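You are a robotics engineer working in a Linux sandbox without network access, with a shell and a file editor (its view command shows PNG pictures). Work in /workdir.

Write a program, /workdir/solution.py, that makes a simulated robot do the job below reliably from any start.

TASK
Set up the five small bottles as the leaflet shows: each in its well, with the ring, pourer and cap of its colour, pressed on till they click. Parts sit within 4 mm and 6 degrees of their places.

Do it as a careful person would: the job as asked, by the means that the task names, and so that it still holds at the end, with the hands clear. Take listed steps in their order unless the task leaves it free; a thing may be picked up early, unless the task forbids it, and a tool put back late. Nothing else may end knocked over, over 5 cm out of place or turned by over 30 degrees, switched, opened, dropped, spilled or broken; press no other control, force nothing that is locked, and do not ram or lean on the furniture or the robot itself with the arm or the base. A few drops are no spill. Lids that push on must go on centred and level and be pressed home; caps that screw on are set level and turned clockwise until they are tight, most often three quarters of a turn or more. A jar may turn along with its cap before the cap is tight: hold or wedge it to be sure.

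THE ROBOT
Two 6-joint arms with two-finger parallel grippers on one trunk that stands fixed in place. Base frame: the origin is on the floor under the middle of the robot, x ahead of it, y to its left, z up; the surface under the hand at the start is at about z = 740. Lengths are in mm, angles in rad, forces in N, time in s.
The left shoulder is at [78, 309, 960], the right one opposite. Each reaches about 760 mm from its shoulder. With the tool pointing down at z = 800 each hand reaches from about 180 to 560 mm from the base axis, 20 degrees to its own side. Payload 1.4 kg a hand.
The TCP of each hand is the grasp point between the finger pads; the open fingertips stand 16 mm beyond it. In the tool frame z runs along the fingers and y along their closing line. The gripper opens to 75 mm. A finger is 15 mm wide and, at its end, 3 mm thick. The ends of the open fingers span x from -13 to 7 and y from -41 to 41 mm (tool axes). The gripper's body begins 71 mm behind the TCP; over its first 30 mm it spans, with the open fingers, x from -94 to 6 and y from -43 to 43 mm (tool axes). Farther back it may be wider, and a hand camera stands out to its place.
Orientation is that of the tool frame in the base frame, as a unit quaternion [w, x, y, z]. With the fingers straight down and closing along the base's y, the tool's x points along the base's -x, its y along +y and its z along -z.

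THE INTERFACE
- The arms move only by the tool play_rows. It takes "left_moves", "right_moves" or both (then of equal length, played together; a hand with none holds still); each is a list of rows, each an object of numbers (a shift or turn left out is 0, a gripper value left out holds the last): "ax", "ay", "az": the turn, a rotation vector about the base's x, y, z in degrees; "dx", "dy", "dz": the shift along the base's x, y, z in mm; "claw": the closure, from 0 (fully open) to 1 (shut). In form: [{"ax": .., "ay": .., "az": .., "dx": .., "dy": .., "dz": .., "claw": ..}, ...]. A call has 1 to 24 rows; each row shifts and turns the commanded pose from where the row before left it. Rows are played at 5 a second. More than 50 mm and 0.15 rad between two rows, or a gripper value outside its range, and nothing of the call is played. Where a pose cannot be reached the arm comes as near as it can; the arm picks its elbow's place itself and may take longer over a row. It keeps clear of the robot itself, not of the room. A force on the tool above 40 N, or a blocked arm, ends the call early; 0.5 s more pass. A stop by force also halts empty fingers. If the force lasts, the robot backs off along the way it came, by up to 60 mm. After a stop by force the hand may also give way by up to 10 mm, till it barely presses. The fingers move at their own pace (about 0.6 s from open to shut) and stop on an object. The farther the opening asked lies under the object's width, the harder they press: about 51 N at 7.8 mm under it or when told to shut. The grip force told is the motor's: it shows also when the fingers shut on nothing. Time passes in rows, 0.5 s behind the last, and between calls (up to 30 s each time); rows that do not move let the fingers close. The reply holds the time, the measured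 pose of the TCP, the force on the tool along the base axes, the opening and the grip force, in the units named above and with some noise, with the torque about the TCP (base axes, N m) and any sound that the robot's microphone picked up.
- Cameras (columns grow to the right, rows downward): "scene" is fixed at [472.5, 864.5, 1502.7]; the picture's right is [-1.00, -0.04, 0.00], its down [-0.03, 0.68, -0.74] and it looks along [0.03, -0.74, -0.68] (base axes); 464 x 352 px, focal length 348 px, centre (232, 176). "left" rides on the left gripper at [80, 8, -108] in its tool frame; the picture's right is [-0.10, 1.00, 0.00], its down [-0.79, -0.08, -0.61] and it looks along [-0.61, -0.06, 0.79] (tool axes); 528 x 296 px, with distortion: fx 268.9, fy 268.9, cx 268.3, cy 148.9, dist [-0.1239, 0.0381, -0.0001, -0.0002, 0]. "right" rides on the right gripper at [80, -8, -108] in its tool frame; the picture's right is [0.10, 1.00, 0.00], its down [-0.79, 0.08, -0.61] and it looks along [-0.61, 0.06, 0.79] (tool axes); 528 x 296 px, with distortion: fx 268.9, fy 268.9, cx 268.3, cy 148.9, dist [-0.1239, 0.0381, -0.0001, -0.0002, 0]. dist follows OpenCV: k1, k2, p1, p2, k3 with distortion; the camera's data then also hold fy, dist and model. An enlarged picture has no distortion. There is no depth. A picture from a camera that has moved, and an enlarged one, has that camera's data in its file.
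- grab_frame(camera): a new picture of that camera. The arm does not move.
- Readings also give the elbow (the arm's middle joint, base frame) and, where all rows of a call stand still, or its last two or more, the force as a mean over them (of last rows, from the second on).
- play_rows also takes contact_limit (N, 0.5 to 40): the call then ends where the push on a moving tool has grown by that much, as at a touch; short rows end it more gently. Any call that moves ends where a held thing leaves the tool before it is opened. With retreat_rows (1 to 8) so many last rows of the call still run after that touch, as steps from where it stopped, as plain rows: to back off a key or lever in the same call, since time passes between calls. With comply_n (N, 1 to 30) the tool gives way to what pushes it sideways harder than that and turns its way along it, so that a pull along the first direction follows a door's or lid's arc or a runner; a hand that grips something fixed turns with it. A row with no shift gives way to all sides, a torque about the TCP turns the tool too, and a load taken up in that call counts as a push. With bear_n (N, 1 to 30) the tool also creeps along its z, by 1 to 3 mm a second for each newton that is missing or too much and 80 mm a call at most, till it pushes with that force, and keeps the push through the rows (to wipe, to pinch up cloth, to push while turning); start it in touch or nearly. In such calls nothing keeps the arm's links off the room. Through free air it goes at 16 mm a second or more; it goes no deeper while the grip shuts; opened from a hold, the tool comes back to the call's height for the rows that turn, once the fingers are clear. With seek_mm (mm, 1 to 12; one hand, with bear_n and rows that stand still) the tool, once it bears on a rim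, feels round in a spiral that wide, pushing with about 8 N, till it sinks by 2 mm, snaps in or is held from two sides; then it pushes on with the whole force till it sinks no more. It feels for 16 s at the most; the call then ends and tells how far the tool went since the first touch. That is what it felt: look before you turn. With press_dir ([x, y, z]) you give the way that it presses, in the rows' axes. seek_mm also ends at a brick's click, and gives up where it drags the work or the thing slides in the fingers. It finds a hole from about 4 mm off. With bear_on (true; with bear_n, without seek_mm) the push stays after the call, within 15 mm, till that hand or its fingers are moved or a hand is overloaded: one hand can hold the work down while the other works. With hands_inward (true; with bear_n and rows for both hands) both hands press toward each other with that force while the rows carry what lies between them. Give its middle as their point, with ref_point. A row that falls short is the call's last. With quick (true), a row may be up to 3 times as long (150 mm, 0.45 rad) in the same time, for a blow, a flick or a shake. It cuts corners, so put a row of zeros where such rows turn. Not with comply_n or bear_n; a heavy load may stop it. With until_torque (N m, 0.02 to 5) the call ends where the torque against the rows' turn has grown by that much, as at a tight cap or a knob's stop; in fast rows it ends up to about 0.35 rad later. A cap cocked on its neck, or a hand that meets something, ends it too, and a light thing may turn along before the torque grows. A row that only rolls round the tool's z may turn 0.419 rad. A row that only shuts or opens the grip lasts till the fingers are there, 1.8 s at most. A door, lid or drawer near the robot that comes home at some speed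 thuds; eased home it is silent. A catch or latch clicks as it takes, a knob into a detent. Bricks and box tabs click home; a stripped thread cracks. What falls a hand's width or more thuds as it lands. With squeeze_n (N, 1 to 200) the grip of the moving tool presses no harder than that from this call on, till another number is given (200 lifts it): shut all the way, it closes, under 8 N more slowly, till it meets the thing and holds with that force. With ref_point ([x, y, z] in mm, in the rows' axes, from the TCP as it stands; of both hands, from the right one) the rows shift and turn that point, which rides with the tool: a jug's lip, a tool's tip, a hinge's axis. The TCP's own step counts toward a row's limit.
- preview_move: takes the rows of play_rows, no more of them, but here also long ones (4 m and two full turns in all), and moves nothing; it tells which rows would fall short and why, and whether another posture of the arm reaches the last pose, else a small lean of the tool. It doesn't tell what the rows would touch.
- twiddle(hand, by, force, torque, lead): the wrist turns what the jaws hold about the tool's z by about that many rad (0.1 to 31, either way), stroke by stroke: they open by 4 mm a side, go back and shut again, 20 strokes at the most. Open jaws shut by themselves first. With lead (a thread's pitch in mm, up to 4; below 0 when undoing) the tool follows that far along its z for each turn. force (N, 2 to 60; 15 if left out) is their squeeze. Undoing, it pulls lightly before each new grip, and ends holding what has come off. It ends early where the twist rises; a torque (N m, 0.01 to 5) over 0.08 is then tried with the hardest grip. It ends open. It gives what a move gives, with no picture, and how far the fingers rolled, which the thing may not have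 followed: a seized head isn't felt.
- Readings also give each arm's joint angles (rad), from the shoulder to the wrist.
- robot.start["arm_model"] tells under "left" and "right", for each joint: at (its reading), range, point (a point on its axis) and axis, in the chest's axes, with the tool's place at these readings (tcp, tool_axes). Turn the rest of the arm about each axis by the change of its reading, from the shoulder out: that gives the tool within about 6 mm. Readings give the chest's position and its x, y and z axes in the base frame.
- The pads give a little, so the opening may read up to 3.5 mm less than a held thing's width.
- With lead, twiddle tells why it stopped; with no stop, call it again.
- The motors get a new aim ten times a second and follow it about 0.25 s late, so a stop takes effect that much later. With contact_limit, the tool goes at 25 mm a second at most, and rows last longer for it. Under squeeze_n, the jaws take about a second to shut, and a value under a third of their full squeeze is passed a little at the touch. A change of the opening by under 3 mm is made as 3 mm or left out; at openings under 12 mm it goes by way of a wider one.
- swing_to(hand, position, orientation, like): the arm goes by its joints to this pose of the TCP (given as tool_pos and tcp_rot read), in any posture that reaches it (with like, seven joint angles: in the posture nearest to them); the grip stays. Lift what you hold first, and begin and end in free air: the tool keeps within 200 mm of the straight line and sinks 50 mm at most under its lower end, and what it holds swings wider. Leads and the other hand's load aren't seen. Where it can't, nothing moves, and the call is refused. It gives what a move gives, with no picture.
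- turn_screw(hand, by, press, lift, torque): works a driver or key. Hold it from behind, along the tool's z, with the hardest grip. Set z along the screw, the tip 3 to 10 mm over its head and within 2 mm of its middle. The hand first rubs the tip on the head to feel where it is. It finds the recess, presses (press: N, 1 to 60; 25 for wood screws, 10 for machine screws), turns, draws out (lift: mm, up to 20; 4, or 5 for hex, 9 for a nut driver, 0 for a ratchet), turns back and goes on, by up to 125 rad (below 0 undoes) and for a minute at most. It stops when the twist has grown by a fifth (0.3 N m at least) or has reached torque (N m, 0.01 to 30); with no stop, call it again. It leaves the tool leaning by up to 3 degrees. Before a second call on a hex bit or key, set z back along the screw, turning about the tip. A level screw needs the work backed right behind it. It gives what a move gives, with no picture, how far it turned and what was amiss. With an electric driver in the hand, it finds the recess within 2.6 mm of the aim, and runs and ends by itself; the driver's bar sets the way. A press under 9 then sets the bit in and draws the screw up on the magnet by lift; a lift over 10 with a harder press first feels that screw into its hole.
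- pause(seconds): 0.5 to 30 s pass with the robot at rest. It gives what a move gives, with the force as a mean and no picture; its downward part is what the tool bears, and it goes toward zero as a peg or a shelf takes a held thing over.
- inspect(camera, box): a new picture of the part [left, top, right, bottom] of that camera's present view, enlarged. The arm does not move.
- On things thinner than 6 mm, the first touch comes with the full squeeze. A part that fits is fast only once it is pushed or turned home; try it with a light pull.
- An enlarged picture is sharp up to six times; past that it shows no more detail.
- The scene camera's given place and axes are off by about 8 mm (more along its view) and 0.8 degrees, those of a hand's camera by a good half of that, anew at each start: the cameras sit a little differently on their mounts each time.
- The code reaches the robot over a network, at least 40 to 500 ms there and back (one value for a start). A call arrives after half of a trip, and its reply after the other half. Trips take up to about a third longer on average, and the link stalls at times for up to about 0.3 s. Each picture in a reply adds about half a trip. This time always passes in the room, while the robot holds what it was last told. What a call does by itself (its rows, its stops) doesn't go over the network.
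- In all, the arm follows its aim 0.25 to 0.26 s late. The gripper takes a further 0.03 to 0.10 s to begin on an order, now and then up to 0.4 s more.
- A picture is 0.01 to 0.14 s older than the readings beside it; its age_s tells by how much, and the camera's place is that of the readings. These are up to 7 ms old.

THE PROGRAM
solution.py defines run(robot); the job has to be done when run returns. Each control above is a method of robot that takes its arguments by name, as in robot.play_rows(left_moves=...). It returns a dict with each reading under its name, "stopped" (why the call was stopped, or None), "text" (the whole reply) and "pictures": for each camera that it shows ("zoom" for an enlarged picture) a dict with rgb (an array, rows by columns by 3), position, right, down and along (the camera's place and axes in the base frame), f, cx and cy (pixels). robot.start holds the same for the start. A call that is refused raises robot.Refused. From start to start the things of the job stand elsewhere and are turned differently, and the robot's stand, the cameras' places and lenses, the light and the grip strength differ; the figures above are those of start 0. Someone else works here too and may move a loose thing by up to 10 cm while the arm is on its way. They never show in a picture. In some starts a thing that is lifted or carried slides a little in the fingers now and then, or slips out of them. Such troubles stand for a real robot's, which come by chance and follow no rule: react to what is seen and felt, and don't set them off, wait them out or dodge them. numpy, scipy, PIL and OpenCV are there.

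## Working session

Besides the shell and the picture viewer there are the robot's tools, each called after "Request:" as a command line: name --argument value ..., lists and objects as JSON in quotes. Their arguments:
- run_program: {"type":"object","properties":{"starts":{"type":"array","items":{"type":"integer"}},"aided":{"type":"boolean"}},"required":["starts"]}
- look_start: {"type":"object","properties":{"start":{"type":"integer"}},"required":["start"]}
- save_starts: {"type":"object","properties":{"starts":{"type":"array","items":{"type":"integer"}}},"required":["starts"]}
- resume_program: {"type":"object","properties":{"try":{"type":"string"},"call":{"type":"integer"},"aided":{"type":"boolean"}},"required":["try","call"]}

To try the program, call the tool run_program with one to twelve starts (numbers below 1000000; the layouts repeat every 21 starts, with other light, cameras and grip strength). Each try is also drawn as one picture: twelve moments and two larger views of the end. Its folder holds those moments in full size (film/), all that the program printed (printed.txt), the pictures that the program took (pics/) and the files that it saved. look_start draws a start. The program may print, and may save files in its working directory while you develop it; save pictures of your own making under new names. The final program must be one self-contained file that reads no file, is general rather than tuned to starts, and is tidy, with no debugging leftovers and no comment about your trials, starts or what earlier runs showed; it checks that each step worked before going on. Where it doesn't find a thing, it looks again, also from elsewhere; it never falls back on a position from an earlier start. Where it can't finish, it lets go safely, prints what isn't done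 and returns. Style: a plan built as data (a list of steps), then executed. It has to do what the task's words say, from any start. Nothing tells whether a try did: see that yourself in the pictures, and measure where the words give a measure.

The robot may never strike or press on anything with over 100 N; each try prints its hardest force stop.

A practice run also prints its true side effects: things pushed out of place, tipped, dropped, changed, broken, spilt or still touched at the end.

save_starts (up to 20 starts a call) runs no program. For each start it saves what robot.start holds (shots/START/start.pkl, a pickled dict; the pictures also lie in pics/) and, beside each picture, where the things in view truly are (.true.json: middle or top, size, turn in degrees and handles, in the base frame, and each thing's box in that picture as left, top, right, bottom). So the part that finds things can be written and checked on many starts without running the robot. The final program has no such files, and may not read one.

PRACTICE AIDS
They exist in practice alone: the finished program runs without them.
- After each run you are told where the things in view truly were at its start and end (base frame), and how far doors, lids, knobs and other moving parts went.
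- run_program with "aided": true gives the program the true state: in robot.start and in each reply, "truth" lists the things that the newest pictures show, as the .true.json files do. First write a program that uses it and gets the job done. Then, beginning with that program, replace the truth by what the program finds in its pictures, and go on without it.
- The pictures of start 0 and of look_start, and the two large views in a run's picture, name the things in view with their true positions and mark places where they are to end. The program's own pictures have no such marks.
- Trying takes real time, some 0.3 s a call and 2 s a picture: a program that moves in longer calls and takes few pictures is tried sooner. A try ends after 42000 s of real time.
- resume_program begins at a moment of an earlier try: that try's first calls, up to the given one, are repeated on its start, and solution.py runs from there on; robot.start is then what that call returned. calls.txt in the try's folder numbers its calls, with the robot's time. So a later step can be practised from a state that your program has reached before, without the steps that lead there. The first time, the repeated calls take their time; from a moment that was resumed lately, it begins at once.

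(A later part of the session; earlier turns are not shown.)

```bash
cd /workdir; cat src/e_planning.py
```

```text
# ---------------------------------------------------------------- room to move


def finger_balls():
    balls = []
    for z, count in ((14.3, 3), (9, 3), (2, 3), (-7, 3), (-18, 4), (-31, 4), (-46, 5), (-63, 6)):
        radius, heel = np.interp(z, (-71, 16), (8, 1.7)), np.interp(z, (-71, 0, 16), (-94, -13, -2))
        balls += [(x, radius, z, radius) for x in np.linspace(heel + radius, 7 - radius, count)]
    return np.array(balls)


# The hand as balls (x, y, z, radius) in the tool's frame.
FINGER = finger_balls()
PALM = np.array([(x, y, -86, 15) for x in (-79, -56, -32, -9) for y in (-28, 0, 28)]
                + [(x, y, -76, 5) for x in (-89, -44, 1) for y in (-38, 38)]
                + [(-44, 0, -125, 34), (-44, 0, -166, 38), (25, 0, -115, 14), (55, 0, -120, 14)])
MARGIN = 22.0


def hand_balls(arm, gap):
    finger = FINGER + (0, gap / 2, 0, 0)
    return np.vstack([finger, finger * (1, -1, 1, 1), PALM, (92, 9 * arm.side, -124, 22)])


def part_balls(fit):
    across = triad(fit.axis, (0.31, 0.53, 0.79))
    circle = np.outer(np.cos(FAN[::9]), across[:, 1]) + np.outer(np.sin(FAN[::9]), across[:, 2])
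    points = np.vstack([fit.origin + height * fit.axis + (radius - 1) * circle for low, high, radius in SHAPES[fit.kind].solid
                        for height in np.linspace(low + 1, high - 1, 2 + int((high - low) / 25))])
    return np.c_[points, np.ones(len(points))]


def climb(q, top):
    """Postures that raise the wrist straight up to a height above the shoulder, drawing in where it must."""
    out, high = wrist_place(q)
    limit, steps = max(500, np.hypot(out, high) - 0.1), [q]
    for height in np.linspace(high, top, 2 + int((top - high) / 40))[1:]:
        shoulder, elbow = shoulder_and_elbow(min(out, np.sqrt(limit ** 2 - height ** 2)), height)
        pitch = np.clip(q[1:4].sum() - shoulder - elbow, JOINT_MIN[3], max(JOINT_MAX[3] - 0.04, q[3]))
        steps.append(np.r_[q[0], shoulder, elbow, pitch, q[4:]])
    return steps


class Space:
    """The furniture as boxes and the parts as cylinders."""

    def __init__(self, scene, things):
        self.boxes = [(inverse(frame), np.array(low, float), np.array(high, float)) for frame, low, high in (
            (scene.rack, (-190, -67, -26), (190, 37, 0)), (scene.rack, (-210, -30, -26), (210, 0, -20)),
            (scene.block, (-120, -24, -28), (120, 24, 0)), (np.eye(4), (-80, -440, 805), (162, 440, 885)),
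            (scene.leaflet @ pose(rot_x(-25 * DEG), 0), (-220, -5, -50), (220, 150, 305)))]
        columns = [(arm_foot(side), UP, -40, 90, 50) for side in SIDES.values()]
        solids = columns + [(fit.origin, fit.axis, *solid) for fit in things for solid in SHAPES[fit.kind].solid]
        origins, self.axes, low, high, self.radii = map(np.array, zip(*solids))
        self.centres, self.halves = origins + self.axes * (low + high)[:, None] / 2, (high - low) / 2

    def distance(self, points):
        """From each point to the nearest thing but the table, as far as it matters."""
        reach = (self.halves + self.radii + 80)[:, None]
        near = np.all((self.centres > points.min(0) - reach) & (self.centres < points.max(0) + reach), axis=1)
        offsets = points[:, None] - self.centres[near]
        along = np.einsum('pck,ck->pc', offsets, self.axes[near])
        out = np.sqrt(np.maximum(np.einsum('pck,pck->pc', offsets, offsets) - along ** 2, 0)) - self.radii[near]
        along = np.abs(along) - self.halves[near]
        result = (np.hypot(np.maximum(out, 0), np.maximum(along, 0)) + np.minimum(np.maximum(out, along), 0)).min(1, initial=200)
        for frame, low, high in self.boxes:
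            local = apply(frame, points)
            beyond = np.maximum(low - local, local - high)
            result = np.minimum(result, np.linalg.norm(np.maximum(beyond, 0), axis=1) + np.minimum(beyond.max(1), 0))
        return result

    def room(self, arm, postures, gap, held=None):
        """How far the arm, its hand and what that holds are from everything, at each posture."""
        balls = hand_balls(arm, gap) if held is None else np.vstack([hand_balls(arm, gap), part_balls(held)])
        radii = np.r_[balls[:, 3], 42, 38, 38, 38]
        allowance = np.where(radii < 2, 6.0, 0.0)       # Fingertips have to come close to the table.
        points = []
        for q in postures:
            elbow, wrist = chain(arm.side, q)[1][2:4]
            points.append(np.vstack([apply(arm.tool_at(q), balls[:, :3]), np.linspace(wrist, elbow, 5)[:4]]))
        points = np.array(points)
        distances = self.distance(points.reshape(-1, 3)).reshape(len(points), -1)
        return (np.minimum(distances, points[..., 2] - TABLE + allowance) - radii).min(1)

    def route(self, arm, goal):
        """Postures that take the arm to a goal: directly, or else over the things, no higher than needed."""
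        found, base = [], max(wrist_place(arm.q)[1], wrist_place(goal)[1])
        for top in [None] + [top for top in base + np.array([0, 25, 50, 80, 115, 155, 200, 250]) if top < 460]:
            corners = [arm.q, goal] if top is None else climb(arm.q, top) + climb(goal, top)[::-1]
            path = np.vstack([corners[0]] + [np.linspace(a, b, 2 + int(np.abs(b - a).max() / 0.035))[1:]
                                             for a, b in zip(corners, corners[1:])])
            steps = np.r_[0, np.linalg.norm(np.diff([chain(arm.side, q)[0][:3, 3] for q in path], axis=0), axis=1)]
            gone, room = np.cumsum(steps), self.room(arm, path, arm.gap, arm.held)
            wanted = np.minimum(MARGIN, np.minimum(room[0] + 0.25 * gone, room[-1] + 0.25 * (gone[-1] - gone))) - 1
            if room.min() > min(room[0], room[-1], 3) - 1:
                found.append((np.maximum(wanted - room, 0) ** 2 @ steps + 0.5 * gone[-1], len(found), path[1:]))
                if np.all(room >= wanted):
                    break
        if not found:
            raise Trouble(f'the {arm.name} arm has no free way')
        return min(found)[2]


# ---------------------------------------------------------------- ways to hold a part

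@dataclass(frozen=True)
class Grip:
    kind: str
    slant: float        # degrees from the part's axis to the hand; 0 is from above, under 0 is back to front
    height: float       # where on that axis the pads bear
    width: float
    cost: float = 0.0
    fits: bool = False  # whether the part can be put in its place like this
    depth: float = 7.0  # how far beyond the TCP the axis passes
    endwise: int = 0    # 1 or -1 if the pads bear on its ends instead

    @property
    def held(self):
        axis = np.array([0.0, self.endwise, 0] if self.endwise else [-np.sin(self.slant * DEG), 0, -np.cos(self.slant * DEG)])
        return Fit(self.kind, self.depth * UP - self.height * axis, axis)


def off_flange(slant):
    """How far from a pourer's flange the pads have to bear so that the fingers stay clear of it."""
    return 2.3 + 7 * abs(np.sin(slant * DEG)) + 10 * abs(np.cos(slant * DEG))


GRIPS = ([Grip('bottle', slant, 144, 24, abs(slant - 50) / 30, True, 4) for slant in (30, 40, 50, 60, 70)]
         + [Grip('bottle', slant, 68, 50, 3, depth=2) for slant in (57, 90, 120, -90, -120)]
         + [Grip('ring', slant, 12.5, 37.4, abs(slant - 35) / 40, slant >= 20) for slant in (-35, -20, 0, 10, 20, 30, 40, 48)]
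         + [Grip('ring', slant, 12, 37.4, 3, True) for slant in (62, 80)]
         + [Grip('pourer', slant, 4 + off_flange(slant), 21.6, cost, slant < 100, depth) for slant, cost, depth in (
             (25, 1, 9), (40, 1, 8), (74, 0.4, 8), (81, 0, 7), (90, 0.4, 7), (98, 1, 8), (108, 0.5, 8), (128, 1.5, 10.5))]
         + [Grip('pourer', -slant, -off_flange(slant), 16.4, cost) for slant, cost in ((60, 1), (80, 0.6), (108, 0.5), (130, 0.6))]
         + [Grip('cap', slant, 19, 16.8, cost, 0 < slant < 100, depth) for slant, cost, depth in (
             (25, 1, 7), (40, 1, 7), (62, 0.4, 10), (72, 0, 10), (82, 0.2, 10), (92, 0.8, 10), (112, 0.4, 11), (130, 1, 12),
             (-55, 1, 12), (-72, 0.4, 11), (-92, 0.3, 10), (-116, 0.4, 10))]
         + [Grip('cap', 0, 15.5, 31, 0.8, depth=11, endwise=way) for way in (1, -1)])


@dataclass(frozen=True)
class Seat:
    """How a part goes into its place. Heights are those of its origin."""
    height: float       # when it is home
    mouth: float        # when it first meets the well or the bottle
    guide: str          # the part below, by which it is lined up
    stand_off: float    # how far back the hand has to be to see that guide
    lean: float = 0.0   # towards the arm, so that its near edge goes in first
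    offset: float = 0.0 # outwards, at the first touch
    width: float = 0.0  # where it is gripped to be pressed home, if it has to be
    clear: float = 0.0  # how high above its origin the fingertips then end


SEATS = {'bottle': Seat(WELL_FLOOR, RACK_TOP, None, 0, 8 * DEG, 2.5),
         'ring': Seat(871.5, 899.5, 'bottle', 70, 8 * DEG, -1.5),
         'pourer': Seat(899.5, 919.5, 'ring', 35, width=21.6, clear=7),
         'cap': Seat(916.5, 940.5, 'pourer', 35, width=16.8, clear=12)}
WEIGHTS = {'bottle': 3.5}
RELAY_COST = 4.0
APPROACH = 32.0


def tool_for(held, origin, axis, side):
    """The tool pose that puts a held part at this origin and axis, with the fingers closing along side."""
    turn = triad(axis, side) @ triad(held.axis, (0, 1, 0)).T
    return pose(turn, origin - turn @ held.origin)


def strain(q):
    """How awkward a posture is: stretched, twisted, or near the end of a joint's range."""
    slack = np.minimum(q - JOINT_MIN, JOINT_MAX - q).min()
    return (max(norm(wrist_place(q)) - 480, 0) / 30) ** 2 + (q[4] - np.pi / 2) ** 2 + 0.15 * q[5] ** 2 + max(0.15 - slack, 0) * 8


def squeeze(room, wanted=8.0):
    return np.inf if room < -0.5 else (max(wanted - room, 0) / 4) ** 2


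@dataclass
class Hold:
    """A hand at a part, for taking it or for leaving it."""
    cost: float
    arm: Arm = None
    tool: np.ndarray = None
    gap: float = None
    grip: Grip = None

    def __bool__(self):
        return bool(np.isfinite(self.cost))


def cheapest(holds):
    return min(holds, key=lambda hold: hold.cost, default=Hold(np.inf))


def tools_at(arm, held, fit, pivot, loose):
    """Yields (cost, tool) for the ways to hold a part as given. If loose, a lying part may
    also be met a little askew, about the pivot's height; closing the fingers puts it right."""
    if abs(fit.axis[2]) > 0.75:
        azimuth = heading(fit.origin - arm_foot(arm.side))
        for turn in np.arange(-135, 136, 15) * DEG:
            yield 0.0, tool_for(held, fit.origin, fit.axis, level(azimuth + turn + np.pi / 2))
        return
    point = fit.origin + pivot * fit.axis
    if abs(held.axis[1]) > 0.7:
        for skew, tilt in itertools.product((0, 9, -9, 18, -18) if loose else (0,), (-20, 0, 15, 28, 38, 44, 49)):
            turn = tool_axes(heading(fit.axis) + skew * DEG - np.sign(held.axis[1]) * np.pi / 2, tilt * DEG)
            yield 2.5 * (skew / 18) ** 2, pose(turn, point - turn @ (held.origin + pivot * held.axis))
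        return
    skews = (0, 18, -18, 34, -34) if loose and fit.kind != 'bottle' else (0,)
    for skew, lean, sign in itertools.product(skews, (0, 10, -10), (1, -1)):
        axis = rot_z(skew * DEG) @ fit.axis
        tool = tool_for(held, point - pivot * axis, axis, rot(axis * lean * DEG) @ np.cross(UP, axis) * sign)
        if tool[2, 2] < -0.5:
            yield 2.5 * (skew / 18) ** 2 + abs(lean) / 6, backed(tool, abs(lean) / 5)


def best_hold(space, arm, held, fit, width, pivot, loose=False, near=None, limit=np.inf):
    """The best way for a hand to come to a part, or to leave it, with its fingers open."""
    reachable = []
    for cost, tool in tools_at(arm, held, fit, pivot, loose):
        q = arm.solve(tool) if cost < limit and (near is None or angle(tool[:3, 1], near[:3, 1]) < 1) else None
        if q is not None:
            reachable.append((cost + strain(q), len(reachable), tool, q))
    best = Hold(np.inf)
    for cost, _, tool, q in sorted(reachable):
        if cost >= min(best.cost, limit):
            break
        postures = [q] + [arm.solve(backed(tool, share * APPROACH), 0.01) for share in (0.4, 1)]
        for play, narrow in ((18, 0), (11, 0.3), (6.5, 1)) if all(p is not None for p in postures) else ():
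            room = space.room(arm, postures, width + play).min()
            best = cheapest([best, Hold(cost + narrow + squeeze(room, 6), arm, tool, width + play)])
            if room > 6 or room < -7:
                break
    return best


def leaning(arm, tool, origin, lean):
    """A tool pose turned about a point so that what is upright leans towards the arm."""
    turn = rot(np.cross(level(heading(apply(tool, (-44, 0, -166.3)) - arm_foot(arm.side))), UP) * lean)
    return pose(turn, origin - turn @ origin) @ tool


class Planner:
    """Chooses hands, grips and resting places for one part, among the other things."""

    def __init__(self, scene, key, early=False):
        self.scene, self.key, self.seat = scene, key, SEATS[key[0]]
        self.space = scene.space(key)
        self.later = scene.outlook(key) if early else self.space
        self.place = scene.place(key)
        self.grips = [grip for grip in GRIPS if grip.kind == key[0]]
        self.seatings = {}

    def hover(self, arm, tool, origin, height):
        """The tool's pose before the part goes in, from its pose with the part at home at origin."""
        outward = level(heading(origin - arm_foot(arm.side)))
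        lift = self.seat.mouth - self.seat.height + height
        return shifted(leaning(arm, tool, origin, self.seat.lean), lift * UP + self.seat.offset * outward)

    def seating(self, arm, held, width):
        """The best way for a hand that holds the part like this to put it in its place."""
        origin, holds = self.place.origin, []
        azimuth = heading(origin - arm_foot(arm.side))
        for turn in np.array([0, 12, -12, 24, -24, 36, -36]) * DEG:
            tool = tool_for(held, origin, UP, level(azimuth + turn + np.pi / 2))
            hover = self.hover(arm, tool, origin, 12)
            postures = [arm.solve(frame, 0.04) for frame in (
                tool, backed(tool, APPROACH), hover, shifted(hover, -self.seat.stand_off * level(azimuth)))]
            if all(q is not None for q in postures):
                cost = max(map(strain, postures)) + 2 * turn ** 2
                if cost < cheapest(holds).cost:
                    room = self.later.room(arm, postures, width + 14).min()
                    holds.append(Hold(cost + squeeze(room, 10), arm, tool, width + 14))
        return cheapest(holds)

    def grasp(self, arm, grip, fit, space=None, **options):
        hold = best_hold(space or self.space, arm, grip.held, fit, grip.width, grip.height, **options)
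        return replace(hold, cost=hold.cost + grip.cost + self.scene.failures[self.key, arm, grip], grip=grip)

    def direct(self, fit, space=None):
        """The best grasp from which the part can go straight to its place."""
        best = Hold(np.inf)
        for arm, grip in itertools.product(self.scene.arms, sorted(self.grips, key=lambda grip: grip.cost)):
            if grip.fits and grip.cost < best.cost:
                if (arm, grip) not in self.seatings:
                    self.seatings[arm, grip] = self.seating(arm, grip.held, grip.width).cost
                extra = self.seatings[arm, grip]
                if extra + grip.cost < best.cost:
                    hold = self.grasp(arm, grip, fit, space, limit=best.cost - extra - grip.cost)
                    best = cheapest([best, replace(hold, cost=hold.cost + extra)])
        return best

    def grasps(self, fit, space=None):
        """All grasps of the part, best first."""
        holds = [self.grasp(arm, grip, fit, space, loose=True) for arm in self.scene.arms for grip in self.grips]
        return sorted(filter(None, holds), key=lambda hold: hold.cost)

    @cached_property
    def stages(self):
        """Free places on the table, each with the part resting there and what fitting it from there costs."""
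        kind, (xs, ys, edge) = self.key[0], self.scene.table.T
        spots = np.c_[xs, ys, np.full(len(xs), TABLE + 10)]
        free = np.minimum(self.space.distance(spots), self.later.distance(spots))
        need = {'bottle': 25, 'ring': 19, 'pourer': 35, 'cap': 16}[kind]
        costs = (np.maximum(need + 35 - free, 0) / 16) ** 2 + (np.maximum(need + 65 - edge, 0) / 22) ** 2
        costs[(free < need + 8) | (edge < need + 20)] = np.inf
        reach = np.array([np.linalg.norm(spots[:, :2] - arm_foot(arm.side)[:2], axis=1) for arm in self.scene.arms])
        order = costs + ((reach.max(0) - 400).clip(0) / 110) ** 2 + ((reach.min(0) - 380) / 110) ** 2
        chosen = []
        for index in np.argsort(order):
            if len(chosen) < 9 and np.isfinite(order[index]) and all(norm(spots[index] - spots[k]) > 55 for k in chosen):
                chosen.append(index)
        lift, rise = SHAPES[kind].rests[0]
        stages = []
        for index in chosen:
            azimuth = heading(spots[index] - arm_foot(1))
            for turn in [0] if rise == 90 else np.array([0, 35, -35, 70, -70, 105]) * DEG:
                fit = Fit(kind, spots[index], level(azimuth + turn), rest=(TABLE + lift, rise * DEG)).rested(spots[index])
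                stages.append([costs[index], fit, None])
        return stages

    def staging(self, arm, held, width):
        """The best place for a hand to leave the part so that it can be fitted from there: (hold, resting part)."""
        best, resting = Hold(np.inf), None
        for stage in self.stages:
            cost, fit, onward = stage
            if cost >= best.cost:
                continue
            if fit.kind == 'pourer' and 0 < -held.axis[0] < -1.3 * held.axis[2]:
                fit = replace(fit, rest=(TABLE + 14, 24 * DEG)).rested(fit.middle)    # on its stopper and flange
            hold = best_hold(self.space, arm, held, fit, width, SHAPES[fit.kind].middle, limit=best.cost - cost)
            if hold.cost + cost < best.cost:
                if onward is None:
                    onward = stage[2] = min(self.direct(stage[1], self.later).cost, 3 * RELAY_COST)
                if hold.cost + cost + onward < best.cost:
                    best, resting = replace(hold, cost=hold.cost + cost + onward), fit
        return best, resting

    def relay(self, fit, limit=np.inf):
        """The best grasp for moving the part to a better place first."""
        best = Hold(np.inf)
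        for hold in self.grasps(fit)[:6]:
            if hold.cost < min(best.cost, limit):
                onward = self.staging(hold.arm, hold.grip.held, hold.grip.width)[0].cost
                best = cheapest([best, replace(hold, cost=hold.cost + onward)])
        return best

    def pressing(self, fit):
        """The best hold from above for pressing the part home, with the force that the wrist allows there."""
        holds = []
        for arm, slant, turn in itertools.product(self.scene.arms, range(14, 54, 2), np.array([0, 20, -20]) * DEG):
            sine, cosine = np.sin(slant * DEG), np.cos(slant * DEG)
            grip = Grip(fit.kind, slant, self.seat.clear + 6 * cosine + 7 * sine, self.seat.width, depth=10)
            azimuth = heading(fit.origin - arm_foot(arm.side)) + turn
            tool = tool_for(grip.held, fit.origin, UP, level(azimuth + np.pi / 2))
            postures = [arm.solve(frame, 0.04) for frame in (tool, shifted(tool, 5 * UP - APPROACH * level(azimuth)))]
            if all(q is not None for q in postures):
                lever = np.abs(jacobian(arm.side, postures[0], (0, 0, grip.depth))[2, 3:]).max()
                cost = max(lever - 75, 0) / 15 + strain(postures[0]) + 0.7 * arm.parked \
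                    + self.scene.failures[self.key, arm, 'press']
                if cost < cheapest(holds).cost:
                    room = self.space.room(arm, postures, grip.width + 16).min()
                    holds.append(Hold(cost + squeeze(room, 5), arm, tool, grip.width + 16, grip))
        return cheapest(holds)

    def viewing(self, arm, fit, tool):
        """A posture near a tool pose from which the hand's camera has a free view of the part."""
        camera, found = arm.camera_in_tool[:3, 3], []
        azimuth = heading(fit.origin - arm_foot(arm.side))
        far = 260 if fit.kind == 'bottle' else 205
        turns = [rot(np.cross(UP, level(azimuth)) * pitch * DEG) @ tool[:3, :3] for pitch in (0, 18, -18, 36)]
        turns += [tool_axes(azimuth + yaw * DEG, tilt * DEG) for yaw in (0, 30, -30) for tilt in (-20, 0, 20, 40, 60)]
        options = [(norm(rotvec(turn @ tool[:3, :3].T)) * 2 + extra / 60 + (ray != 22) * 0.3, turn, extra, ray * DEG)
                   for turn in turns for extra in (0, 50, 110) for ray in (22, 17)]
        for cost, turn, extra, ray in sorted(options, key=lambda option: option[0]):
            if found and cost > min(found)[0]:
                break
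            spot = camera * (1, 0, 1) + (far + extra) * np.array([-np.sin(ray), 0, np.cos(ray)])
            frame = pose(turn, fit.middle - turn @ spot)
            q = arm.solve(frame)
            room = -np.inf if q is None else min(self.space.room(arm, [q], FULL_GAP)[0],
                                                 Space(self.scene, [fit]).room(arm, [q], FULL_GAP)[0])
            if room > 8:
                shares = np.linspace(0.15, 0.9, 14)
                sight = self.space.distance(fit.middle + np.outer(shares, apply(frame, camera) - fit.middle))
                hidden = np.maximum((1 - shares) * (35 if fit.kind == 'bottle' else 18) - sight, 0).max()
                flat = max(turn[2] @ unit(spot - camera) + 0.4, 0) if fit.origin[2] < 800 else 0
                found.append((cost + hidden / 5 + squeeze(room, 20) / 3 + 3 * flat + 0.3 * strain(q), len(found), q))
        if not found:
            raise Trouble(f'the {arm.name} hand can get no view of it')
        return min(found)[2]
```

```bash
cd /workdir; cat src/f_skills.py src/g_job.py
```

```text
# ---------------------------------------------------------------- handling the parts

# Where to try again, outwards and to the left, when a part has not gone in.
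OFFSETS = ((0, 0), (0, 0), (2, 0), (-2, 0), (0, 2), (0, -2))
WRIST_TORQUE = 3300.0       # N mm


class Worker:
    def __init__(self, robot):
        self.robot = robot
        self.arms = [Arm(robot, name) for name in SIDES]
        self.scene = Scene(self.arms)
        self.carried = None     # (arm, key, grip)
        self.clicked = set()

    # ---- getting about

    def travel(self, arm, goal):
        """Brings an arm to a posture, with the other one parked."""
        if goal is None:
            raise Trouble(f'the {arm.name} arm does not reach there')
        for other in self.arms:
            if other is not arm and not other.parked:
                other.follow(self.scene.space().route(other, PARK), 45)
        arm.follow(self.scene.space().route(arm, goal), 30 if arm.weight else 45)

    def lift(self, arm, height):
        arm.follow(climb(arm.q, wrist_place(arm.q)[1] + height)[1:], 15)

    def face(self, planner, arm, fit, tool):
        self.travel(arm, planner.viewing(arm, fit, tool))
        arm.set_gap(FULL_GAP)

    # ---- finding

    def search(self, key, near=None):
        """Looks for a part from one place after another, beginning with those that show where it last was."""
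        scene = self.scene

        def distance(view):
            camera = view[0].tool_at(view[1]) @ view[0].camera_in_tool
            return 0 if near is None else angle(near - camera[:3, 3], rot(-0.3 * camera[:3, 0]) @ camera[:3, 2]) \
                + norm(near - camera[:3, 3]) / 500

        for change in np.array([(0, 0, 0, 0, 0, 0), (8, 14, -16, -8, 0, 0)]) * DEG:
            for arm, q in sorted(itertools.product(self.arms, SURVEY + change), key=distance):
                if scene.space().room(arm, [q], FULL_GAP)[0] > 12:
                    self.travel(arm, q)
                    arm.set_gap(FULL_GAP)
                    scene.add_missing(enlargements(Picture(arm), key[1:]))
                    if key in scene.things:
                        return
        raise Trouble('it is nowhere to be seen')

    def look(self, planner, arm, tool):
        """Measures a loose part from close by, once it has come to rest."""
        scene, key = self.scene, planner.key
        self.face(planner, arm, scene.things[key], tool)
        for _ in range(6):
            fit, last = scene.measure(arm, key), scene.things.pop(key)
            if fit is None:
                scene.last_seen[key] = last.middle
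                scene.add_missing(enlargements(Picture(arm), key[1:]))
                raise Moved('it is not where it was')
            scene.things[key] = fit
            if norm(fit.middle - last.middle) < (4 if _ == 0 else 0.8):
                break
            self.robot.pause(seconds=0.7)
        scene.watch_bottles(arm)
        return fit

    def check_held(self, picture=None, beside=(), slack=1.0):
        """Makes sure that the part is still in the fingers, and measures how it sits there."""
        arm, (_, colour), grip = self.carried
        if not self.holding():
            raise Trouble('it has slipped out of the fingers')
        guess = arm.held.moved(arm.tool)
        fit = refind(picture or close_up(arm, [guess]), colour, guess, 2.5, 0.01, 0.05 * slack, 7, beside,
                     across=arm.tool[:3, 1], pivot=grip.height)
        if fit and fit.convincing:
            arm.held = fit.moved(inverse(arm.tool))

    def holding(self):
        arm, _, grip = self.carried
        return arm.gap > 0.55 * grip.width

    # ---- taking and leaving

    def reach(self, arm, tool, start):
        """Takes the open fingers from a pose in free air to a part."""
        self.travel(arm, arm.solve(start, 0.0))
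        near = between(tool, start, 0.35)
        arm.line(near, 12)
        arm.settle(near, 1.5, 4)
        arm.line(tool, 6)
        arm.settle(tool, 1.3, 3)

    def pick(self, planner, planned, loose):
        arm, key, grip = planned.arm, planner.key, planned.grip
        fit = self.look(planner, arm, planned.tool)
        hold = planner.grasp(arm, grip, fit, self.scene.space(key), loose=loose, near=planned.tool)
        if hold.cost > planned.cost + 2:
            raise Moved('it lies differently now')
        self.scene.failures[key, arm, grip] += 1
        arm.set_gap(hold.gap)
        self.reach(arm, hold.tool, backed(hold.tool, APPROACH))
        arm.set_gap(0)
        if not (0.55 * grip.width < arm.gap < grip.width + 14 if loose else abs(arm.gap + 0.4 - grip.width) < 2.5):
            arm.set_gap(hold.gap)
            arm.line(backed(arm.tool, APPROACH))
            raise Trouble('the fingers did not close on it as they should')
        arm.held = grip.held.moved(inverse(arm.tool) @ hold.tool)
        if not grip.endwise:
            arm.held = Fit(key[0], arm.held.origin * (1, 0, 1), unit(arm.held.axis * (1, 0, 1)))
        self.carried = arm, key, grip
        del self.scene.things[key]
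        if not loose:
            self.check_held(slack=0.2 if abs(fit.axis[2]) > 0.9 else 0.6)
        arm.weight = WEIGHTS.get(key[0], 0.0)
        self.lift(arm, 32)
        if not self.holding():
            raise Trouble('it has slipped out of the fingers')

    def release(self, gap, resting):
        arm, key, _ = self.carried
        arm.set_gap(gap)
        arm.held, arm.weight, self.carried = None, 0.0, None
        self.scene.things[key] = resting
        arm.line(backed(arm.tool, APPROACH))

    def put_down(self, planner):
        """Leaves the carried part on the table where it can best be taken from."""
        arm, _, grip = self.carried
        hold, resting = planner.staging(arm, arm.held, grip.width)
        if not hold:
            raise Trouble('there is no room to put it down')
        self.travel(arm, arm.solve(shifted(hold.tool, 25 * UP), 0.0))
        if not grip.endwise:
            arm.rest()
            self.check_held()
            hold.tool = tool_for(arm.held, resting.origin, resting.axis, hold.tool[:3, 1])
        arm.line(shifted(hold.tool, 7 * UP), 8)
        arm.line(hold.tool, 4)
        arm.weight = 0.0
        arm.line(shifted(hold.tool, -2 * UP), 4, planar=True)
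        self.release(hold.gap, resting)

    # ---- fitting

    def sight(self, planner, origin):
        """Measures the carried part and its guide in one picture; gives where the part has to go."""
        arm, (_, colour), _ = self.carried
        held, below = arm.held.moved(arm.tool), (planner.seat.guide, colour)
        if planner.seat.guide is None:
            self.check_held()
            return origin
        guess = Fit(below[0], np.r_[origin[:2], SEATS[below[0]].height], UP)
        picture = close_up(arm, [held, guess], 1.2)
        fit = refind(picture, colour, guess, (3, 3, 1), 0.008, 0.008, 6, self.scene.beside(below) + [held])
        if not (fit and fit.convincing):
            raise Trouble(f'the {below[0]} is not in sight')
        self.check_held(picture, self.scene.beside(below) + [fit])
        return np.r_[fit.middle[:2], origin[2]]

    def line_up(self, planner, origin, offset):
        """Brings the carried part to just above its place; gives that place as it is seen from here."""
        arm, seat = self.carried[0], planner.seat
        outward, across = arm.outward, np.cross(UP, arm.outward)

        def above():
            aim = origin + offset[0] * outward + offset[1] * across
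            touch = arm.solve(planner.hover(arm, tool_for(arm.held, aim, UP, arm.tool[:3, 1]), aim, 0), 0.0)
            if touch is None:
                raise Trouble('it is held too awkwardly')
            return arm.tool_at(arm.lowered(touch, -8 - 25 * np.sin(seat.lean)))

        for _ in range(3):
            arm.rest()
            origin = self.sight(planner, origin)
            back = shifted(above(), -seat.stand_off * outward)
            if abs((apply(back, arm.held.origin) - apply(arm.tool, arm.held.origin)) @ across) < 4:
                break
            arm.line(back, 10)
        arm.line(above(), 12, planar=True)
        entry = arm.held.origin + min(SHAPES[arm.held.kind].solid)[0] * arm.held.axis
        arm.align(above(), entry, 0.8)
        if seat.guide and not seat.lean:
            origin = self.sight(planner, origin)
            arm.align(above(), entry, 0.8)
        return origin + offset[0] * outward

    def lower_in(self, planner, origin):
        """Lowers the carried part into its place and lets it bear there; False if it stays high."""
        arm, seat = self.carried[0], planner.seat
        home = tool_for(arm.held, origin, UP, arm.tool[:3, 1])

        def height():
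            return apply(arm.tool, arm.held.origin)[2]

        arm.follow([arm.lowered(arm.q, height() - seat.mouth + 10)], 4, learn=False)
        if seat.lean:
            arm.line(shifted(planner.hover(arm, home, origin, -14), -1.3 * seat.offset * arm.outward), 4, planar=True)
            if height() > seat.mouth - 7:
                return False
            arm.line(shifted(home, 6 * UP), 8, planar=True)
        weight, arm.weight = arm.weight, 0.0
        arm.line(shifted(home, -3 * UP), 5, planar=True)
        if height() < seat.mouth - 7 and not weight:
            for force in (4, 8):
                arm.push(arm.q, -force * UP, arm.held.origin)
            arm.push(arm.q, 0 * UP)
        if height() < seat.height + 6:
            return True
        arm.weight = weight
        return False

    def put_in(self, planner):
        arm, key, grip = self.carried
        origin, seat = planner.place.origin, planner.seat
        hold = planner.seating(arm, arm.held, grip.width)
        if not hold:
            raise Trouble('it cannot be put in as it is held')
        start = shifted(planner.hover(arm, hold.tool, origin, 12), -seat.stand_off * level(heading(origin - arm_foot(arm.side))))
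        self.travel(arm, arm.solve(start, 0.0))
        arm.sounds = ''
        for offset in OFFSETS:
            if self.lower_in(planner, self.line_up(planner, origin, offset)):
                break
            print(f'{named(key)} did not go in; lining it up again')
            self.lift(arm, seat.mouth + 14 - apply(arm.tool, arm.held.origin)[2])
            arm.line(start, 15)
        else:
            raise Trouble('it does not go in')
        if 'snap' in arm.sounds:
            self.clicked.add(key)
        self.scene.fitted.add(key)
        self.release(hold.gap, replace(planner.place, origin=np.r_[apply(arm.tool, arm.held.origin)[:2], seat.height]))
        return hold

    def inspect(self, planner, arm, tool):
        """Makes sure that a part stands upright in its place, and gives it as seen."""
        scene, key = self.scene, planner.key
        guess = scene.things[key]
        for turn in (0, 20, -20):
            self.face(planner, arm, guess, pose(rot_z(turn * DEG) @ tool[:3, :3], tool[:3, 3]))
            fit = refind(close_up(arm, [guess]), key[1], guess, (3, 3, 2), 0.03, 0.03, 7, scene.beside(key))
            if fit and fit.convincing and angle(fit.axis, UP) < 6 * DEG and norm(fit.origin - planner.place.origin) < 7:
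                scene.things[key] = Fit(key[0], np.r_[fit.middle[:2], guess.origin[2]], UP)
                return fit
        scene.fitted.discard(key)
        scene.last_seen[key] = scene.things.pop(key).middle
        raise Trouble('it is not in its place')

    def press(self, planner):
        """Takes a part that sits on its bottle from above and presses until it clicks."""
        key, scene = planner.key, self.scene
        hold = planner.pressing(scene.things[key])
        if not hold:
            raise Trouble('no hand can get above it')
        arm = hold.arm
        scene.failures[key, arm, 'press'] += 1
        seen = self.inspect(planner, arm, hold.tool)
        tool = shifted(hold.tool, np.r_[seen.middle[:2], planner.seat.height + 2] - apply(hold.tool, hold.grip.held.origin))
        start = shifted(tool, 3 * UP - APPROACH * level(heading(tool[:3, 2])))
        arm.set_gap(hold.gap)
        self.reach(arm, tool, start)
        arm.sounds = ''
        arm.set_gap(0)
        try:
            if abs(arm.gap + 0.4 - hold.grip.width) > 2.5:
                raise Trouble('the fingers did not close on it as they should')
            point, way = (0, 0, hold.grip.depth), 0.03 * arm.outward - UP
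            most = min(WRIST_TORQUE / np.abs(way @ jacobian(arm.side, arm.q, point)[:3, 3:]).max(), 35)
            for force in np.linspace(8, most, 8):
                arm.push(arm.q, force * way, point)
                if 'snap' in arm.sounds:
                    self.clicked.add(key)
                    break
        finally:
            arm.push(arm.q, 0 * UP)
            arm.set_gap(hold.gap)
            arm.line(start)
        if key not in self.clicked:
            raise Trouble('it did not click')

    # ---- whole steps

    def fetch(self, key, relays):
        """Takes a part, and gives the planner if it is held for fitting; None if it was only moved."""
        scene = self.scene
        if key not in scene.things:
            self.search(key, scene.last_seen.get(key))
        planner, fit = Planner(scene, key), scene.things[key]
        direct, price = planner.direct(fit), RELAY_COST * (1 + relays)
        relay = planner.relay(fit, direct.cost - price) if direct.cost > price else Hold(np.inf)
        if not direct and not relay:
            raise Blocked('no hand can take it')
        if direct.cost < relay.cost + price:
            self.pick(planner, direct, False)
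            return planner
        self.pick(planner, relay, True)
        self.put_down(planner)

    def fit(self, key):
        """Puts one part in its place and, if it clicks there, presses it home."""
        relays = 0
        while key not in self.scene.fitted:
            planner = self.fetch(key, relays)
            relays += 1
            if planner:
                hold = self.put_in(planner)
                if key in self.clicked or not planner.seat.width:
                    self.inspect(planner, hold.arm, hold.tool)
            elif relays > 3:
                raise Trouble('it comes to lie no better')
        if SEATS[key[0]].width and key not in self.clicked:
            self.press(Planner(self.scene, key))

    def finished(self, key):
        return key in self.scene.fitted and (key in self.clicked or not SEATS[key[0]].width)

    def withdraw(self):
        self.travel(self.arms[0], PARK)

    def in_the_way(self, key):
        """Whether a part lies in a well, or where the bottles will shut the hands out."""
        planner, fit = Planner(self.scene, key, early=True), self.scene.things[key]
        if planner.later.distance(fit.middle[None])[0] < 12 and fit.origin[2] > TABLE + 20:
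            return True
        now, later = (cheapest(planner.grasps(fit, space)).cost for space in (Space(self.scene, []), planner.later))
        return later > now + 3

    def move_aside(self, key):
        if key not in self.scene.things:
            self.search(key, self.scene.last_seen.get(key))
        planner = Planner(self.scene, key, early=True)
        relay = planner.relay(self.scene.things[key])
        if not relay:
            raise Blocked('no hand can take it')
        self.pick(planner, relay, True)
        self.put_down(planner)

    def let_go(self):
        """After a trouble: leaves what is still held on the table, and frees the hand."""
        if self.carried is None:
            return
        arm, key, _ = self.carried
        arm.rest()
        for _ in range(2):
            try:
                if self.holding():
                    arm.weight = WEIGHTS.get(key[0], 0.0)
                    self.lift(arm, 35)
                    return self.put_down(Planner(self.scene, key))
            except Trouble as trouble:
                print(f'{named(key)}: {trouble}')
                if self.carried is None:
                    return
        self.scene.last_seen[key] = np.r_[arm.tool[:2, 3], TABLE]
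        arm.held, arm.weight, self.carried = None, 0.0, None
        arm.set_gap(arm.gap + 20)
        self.lift(arm, 30)
# ---------------------------------------------------------------- the job

TRIES = 5


@dataclass(frozen=True)
class Step:
    stage: int      # steps of one stage may be taken in any order
    action: str
    key: tuple


def named(key):
    return f'the {key[1]} {key[0]}'


def make_plan(worker):
    """The leaflet's stages: bottles, rings, pourers, caps. Parts that the bottles would shut in are moved first."""
    aside = [key for key in worker.scene.things if key[0] != 'bottle' and worker.in_the_way(key)]
    return [Step(0, 'move_aside', key) for key in aside] \
        + [Step(stage, 'fit', (kind, colour)) for stage, kind in enumerate(SHAPES) for colour in COLOURS]


def carry_out(worker, step):
    """Tries a step until it works; False if it has to wait or be given up."""
    kinds, (kind, colour) = list(SHAPES), step.key
    if step.action == 'fit' and not all(worker.finished((below, colour)) for below in kinds[:kinds.index(kind)]):
        return False
    for _ in range(TRIES):
        try:
            getattr(worker, step.action)(step.key)
            return True
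        except Trouble as trouble:
            print(f'{named(step.key)}: {trouble}')
            worker.let_go()
            if isinstance(trouble, Blocked):
                break
    return False


def execute(worker, plan):
    for _, steps in itertools.groupby(plan, key=lambda step: step.stage):
        waiting = list(steps)
        for _ in range(3):
            waiting = [step for step in waiting if not carry_out(worker, step)]


def run(robot):
    worker = Worker(robot)
    try:
        worker.scene.survey()
        execute(worker, make_plan(worker))
        worker.withdraw()
    except (Trouble, robot.Refused) as trouble:
        print(f'Stopped: {trouble}')
    undone = [named(key) for key in itertools.product(SHAPES, COLOURS) if not worker.finished(key)]
    print('Not done: ' + ', '.join(undone) if undone else 'All five bottles are set up.')
```

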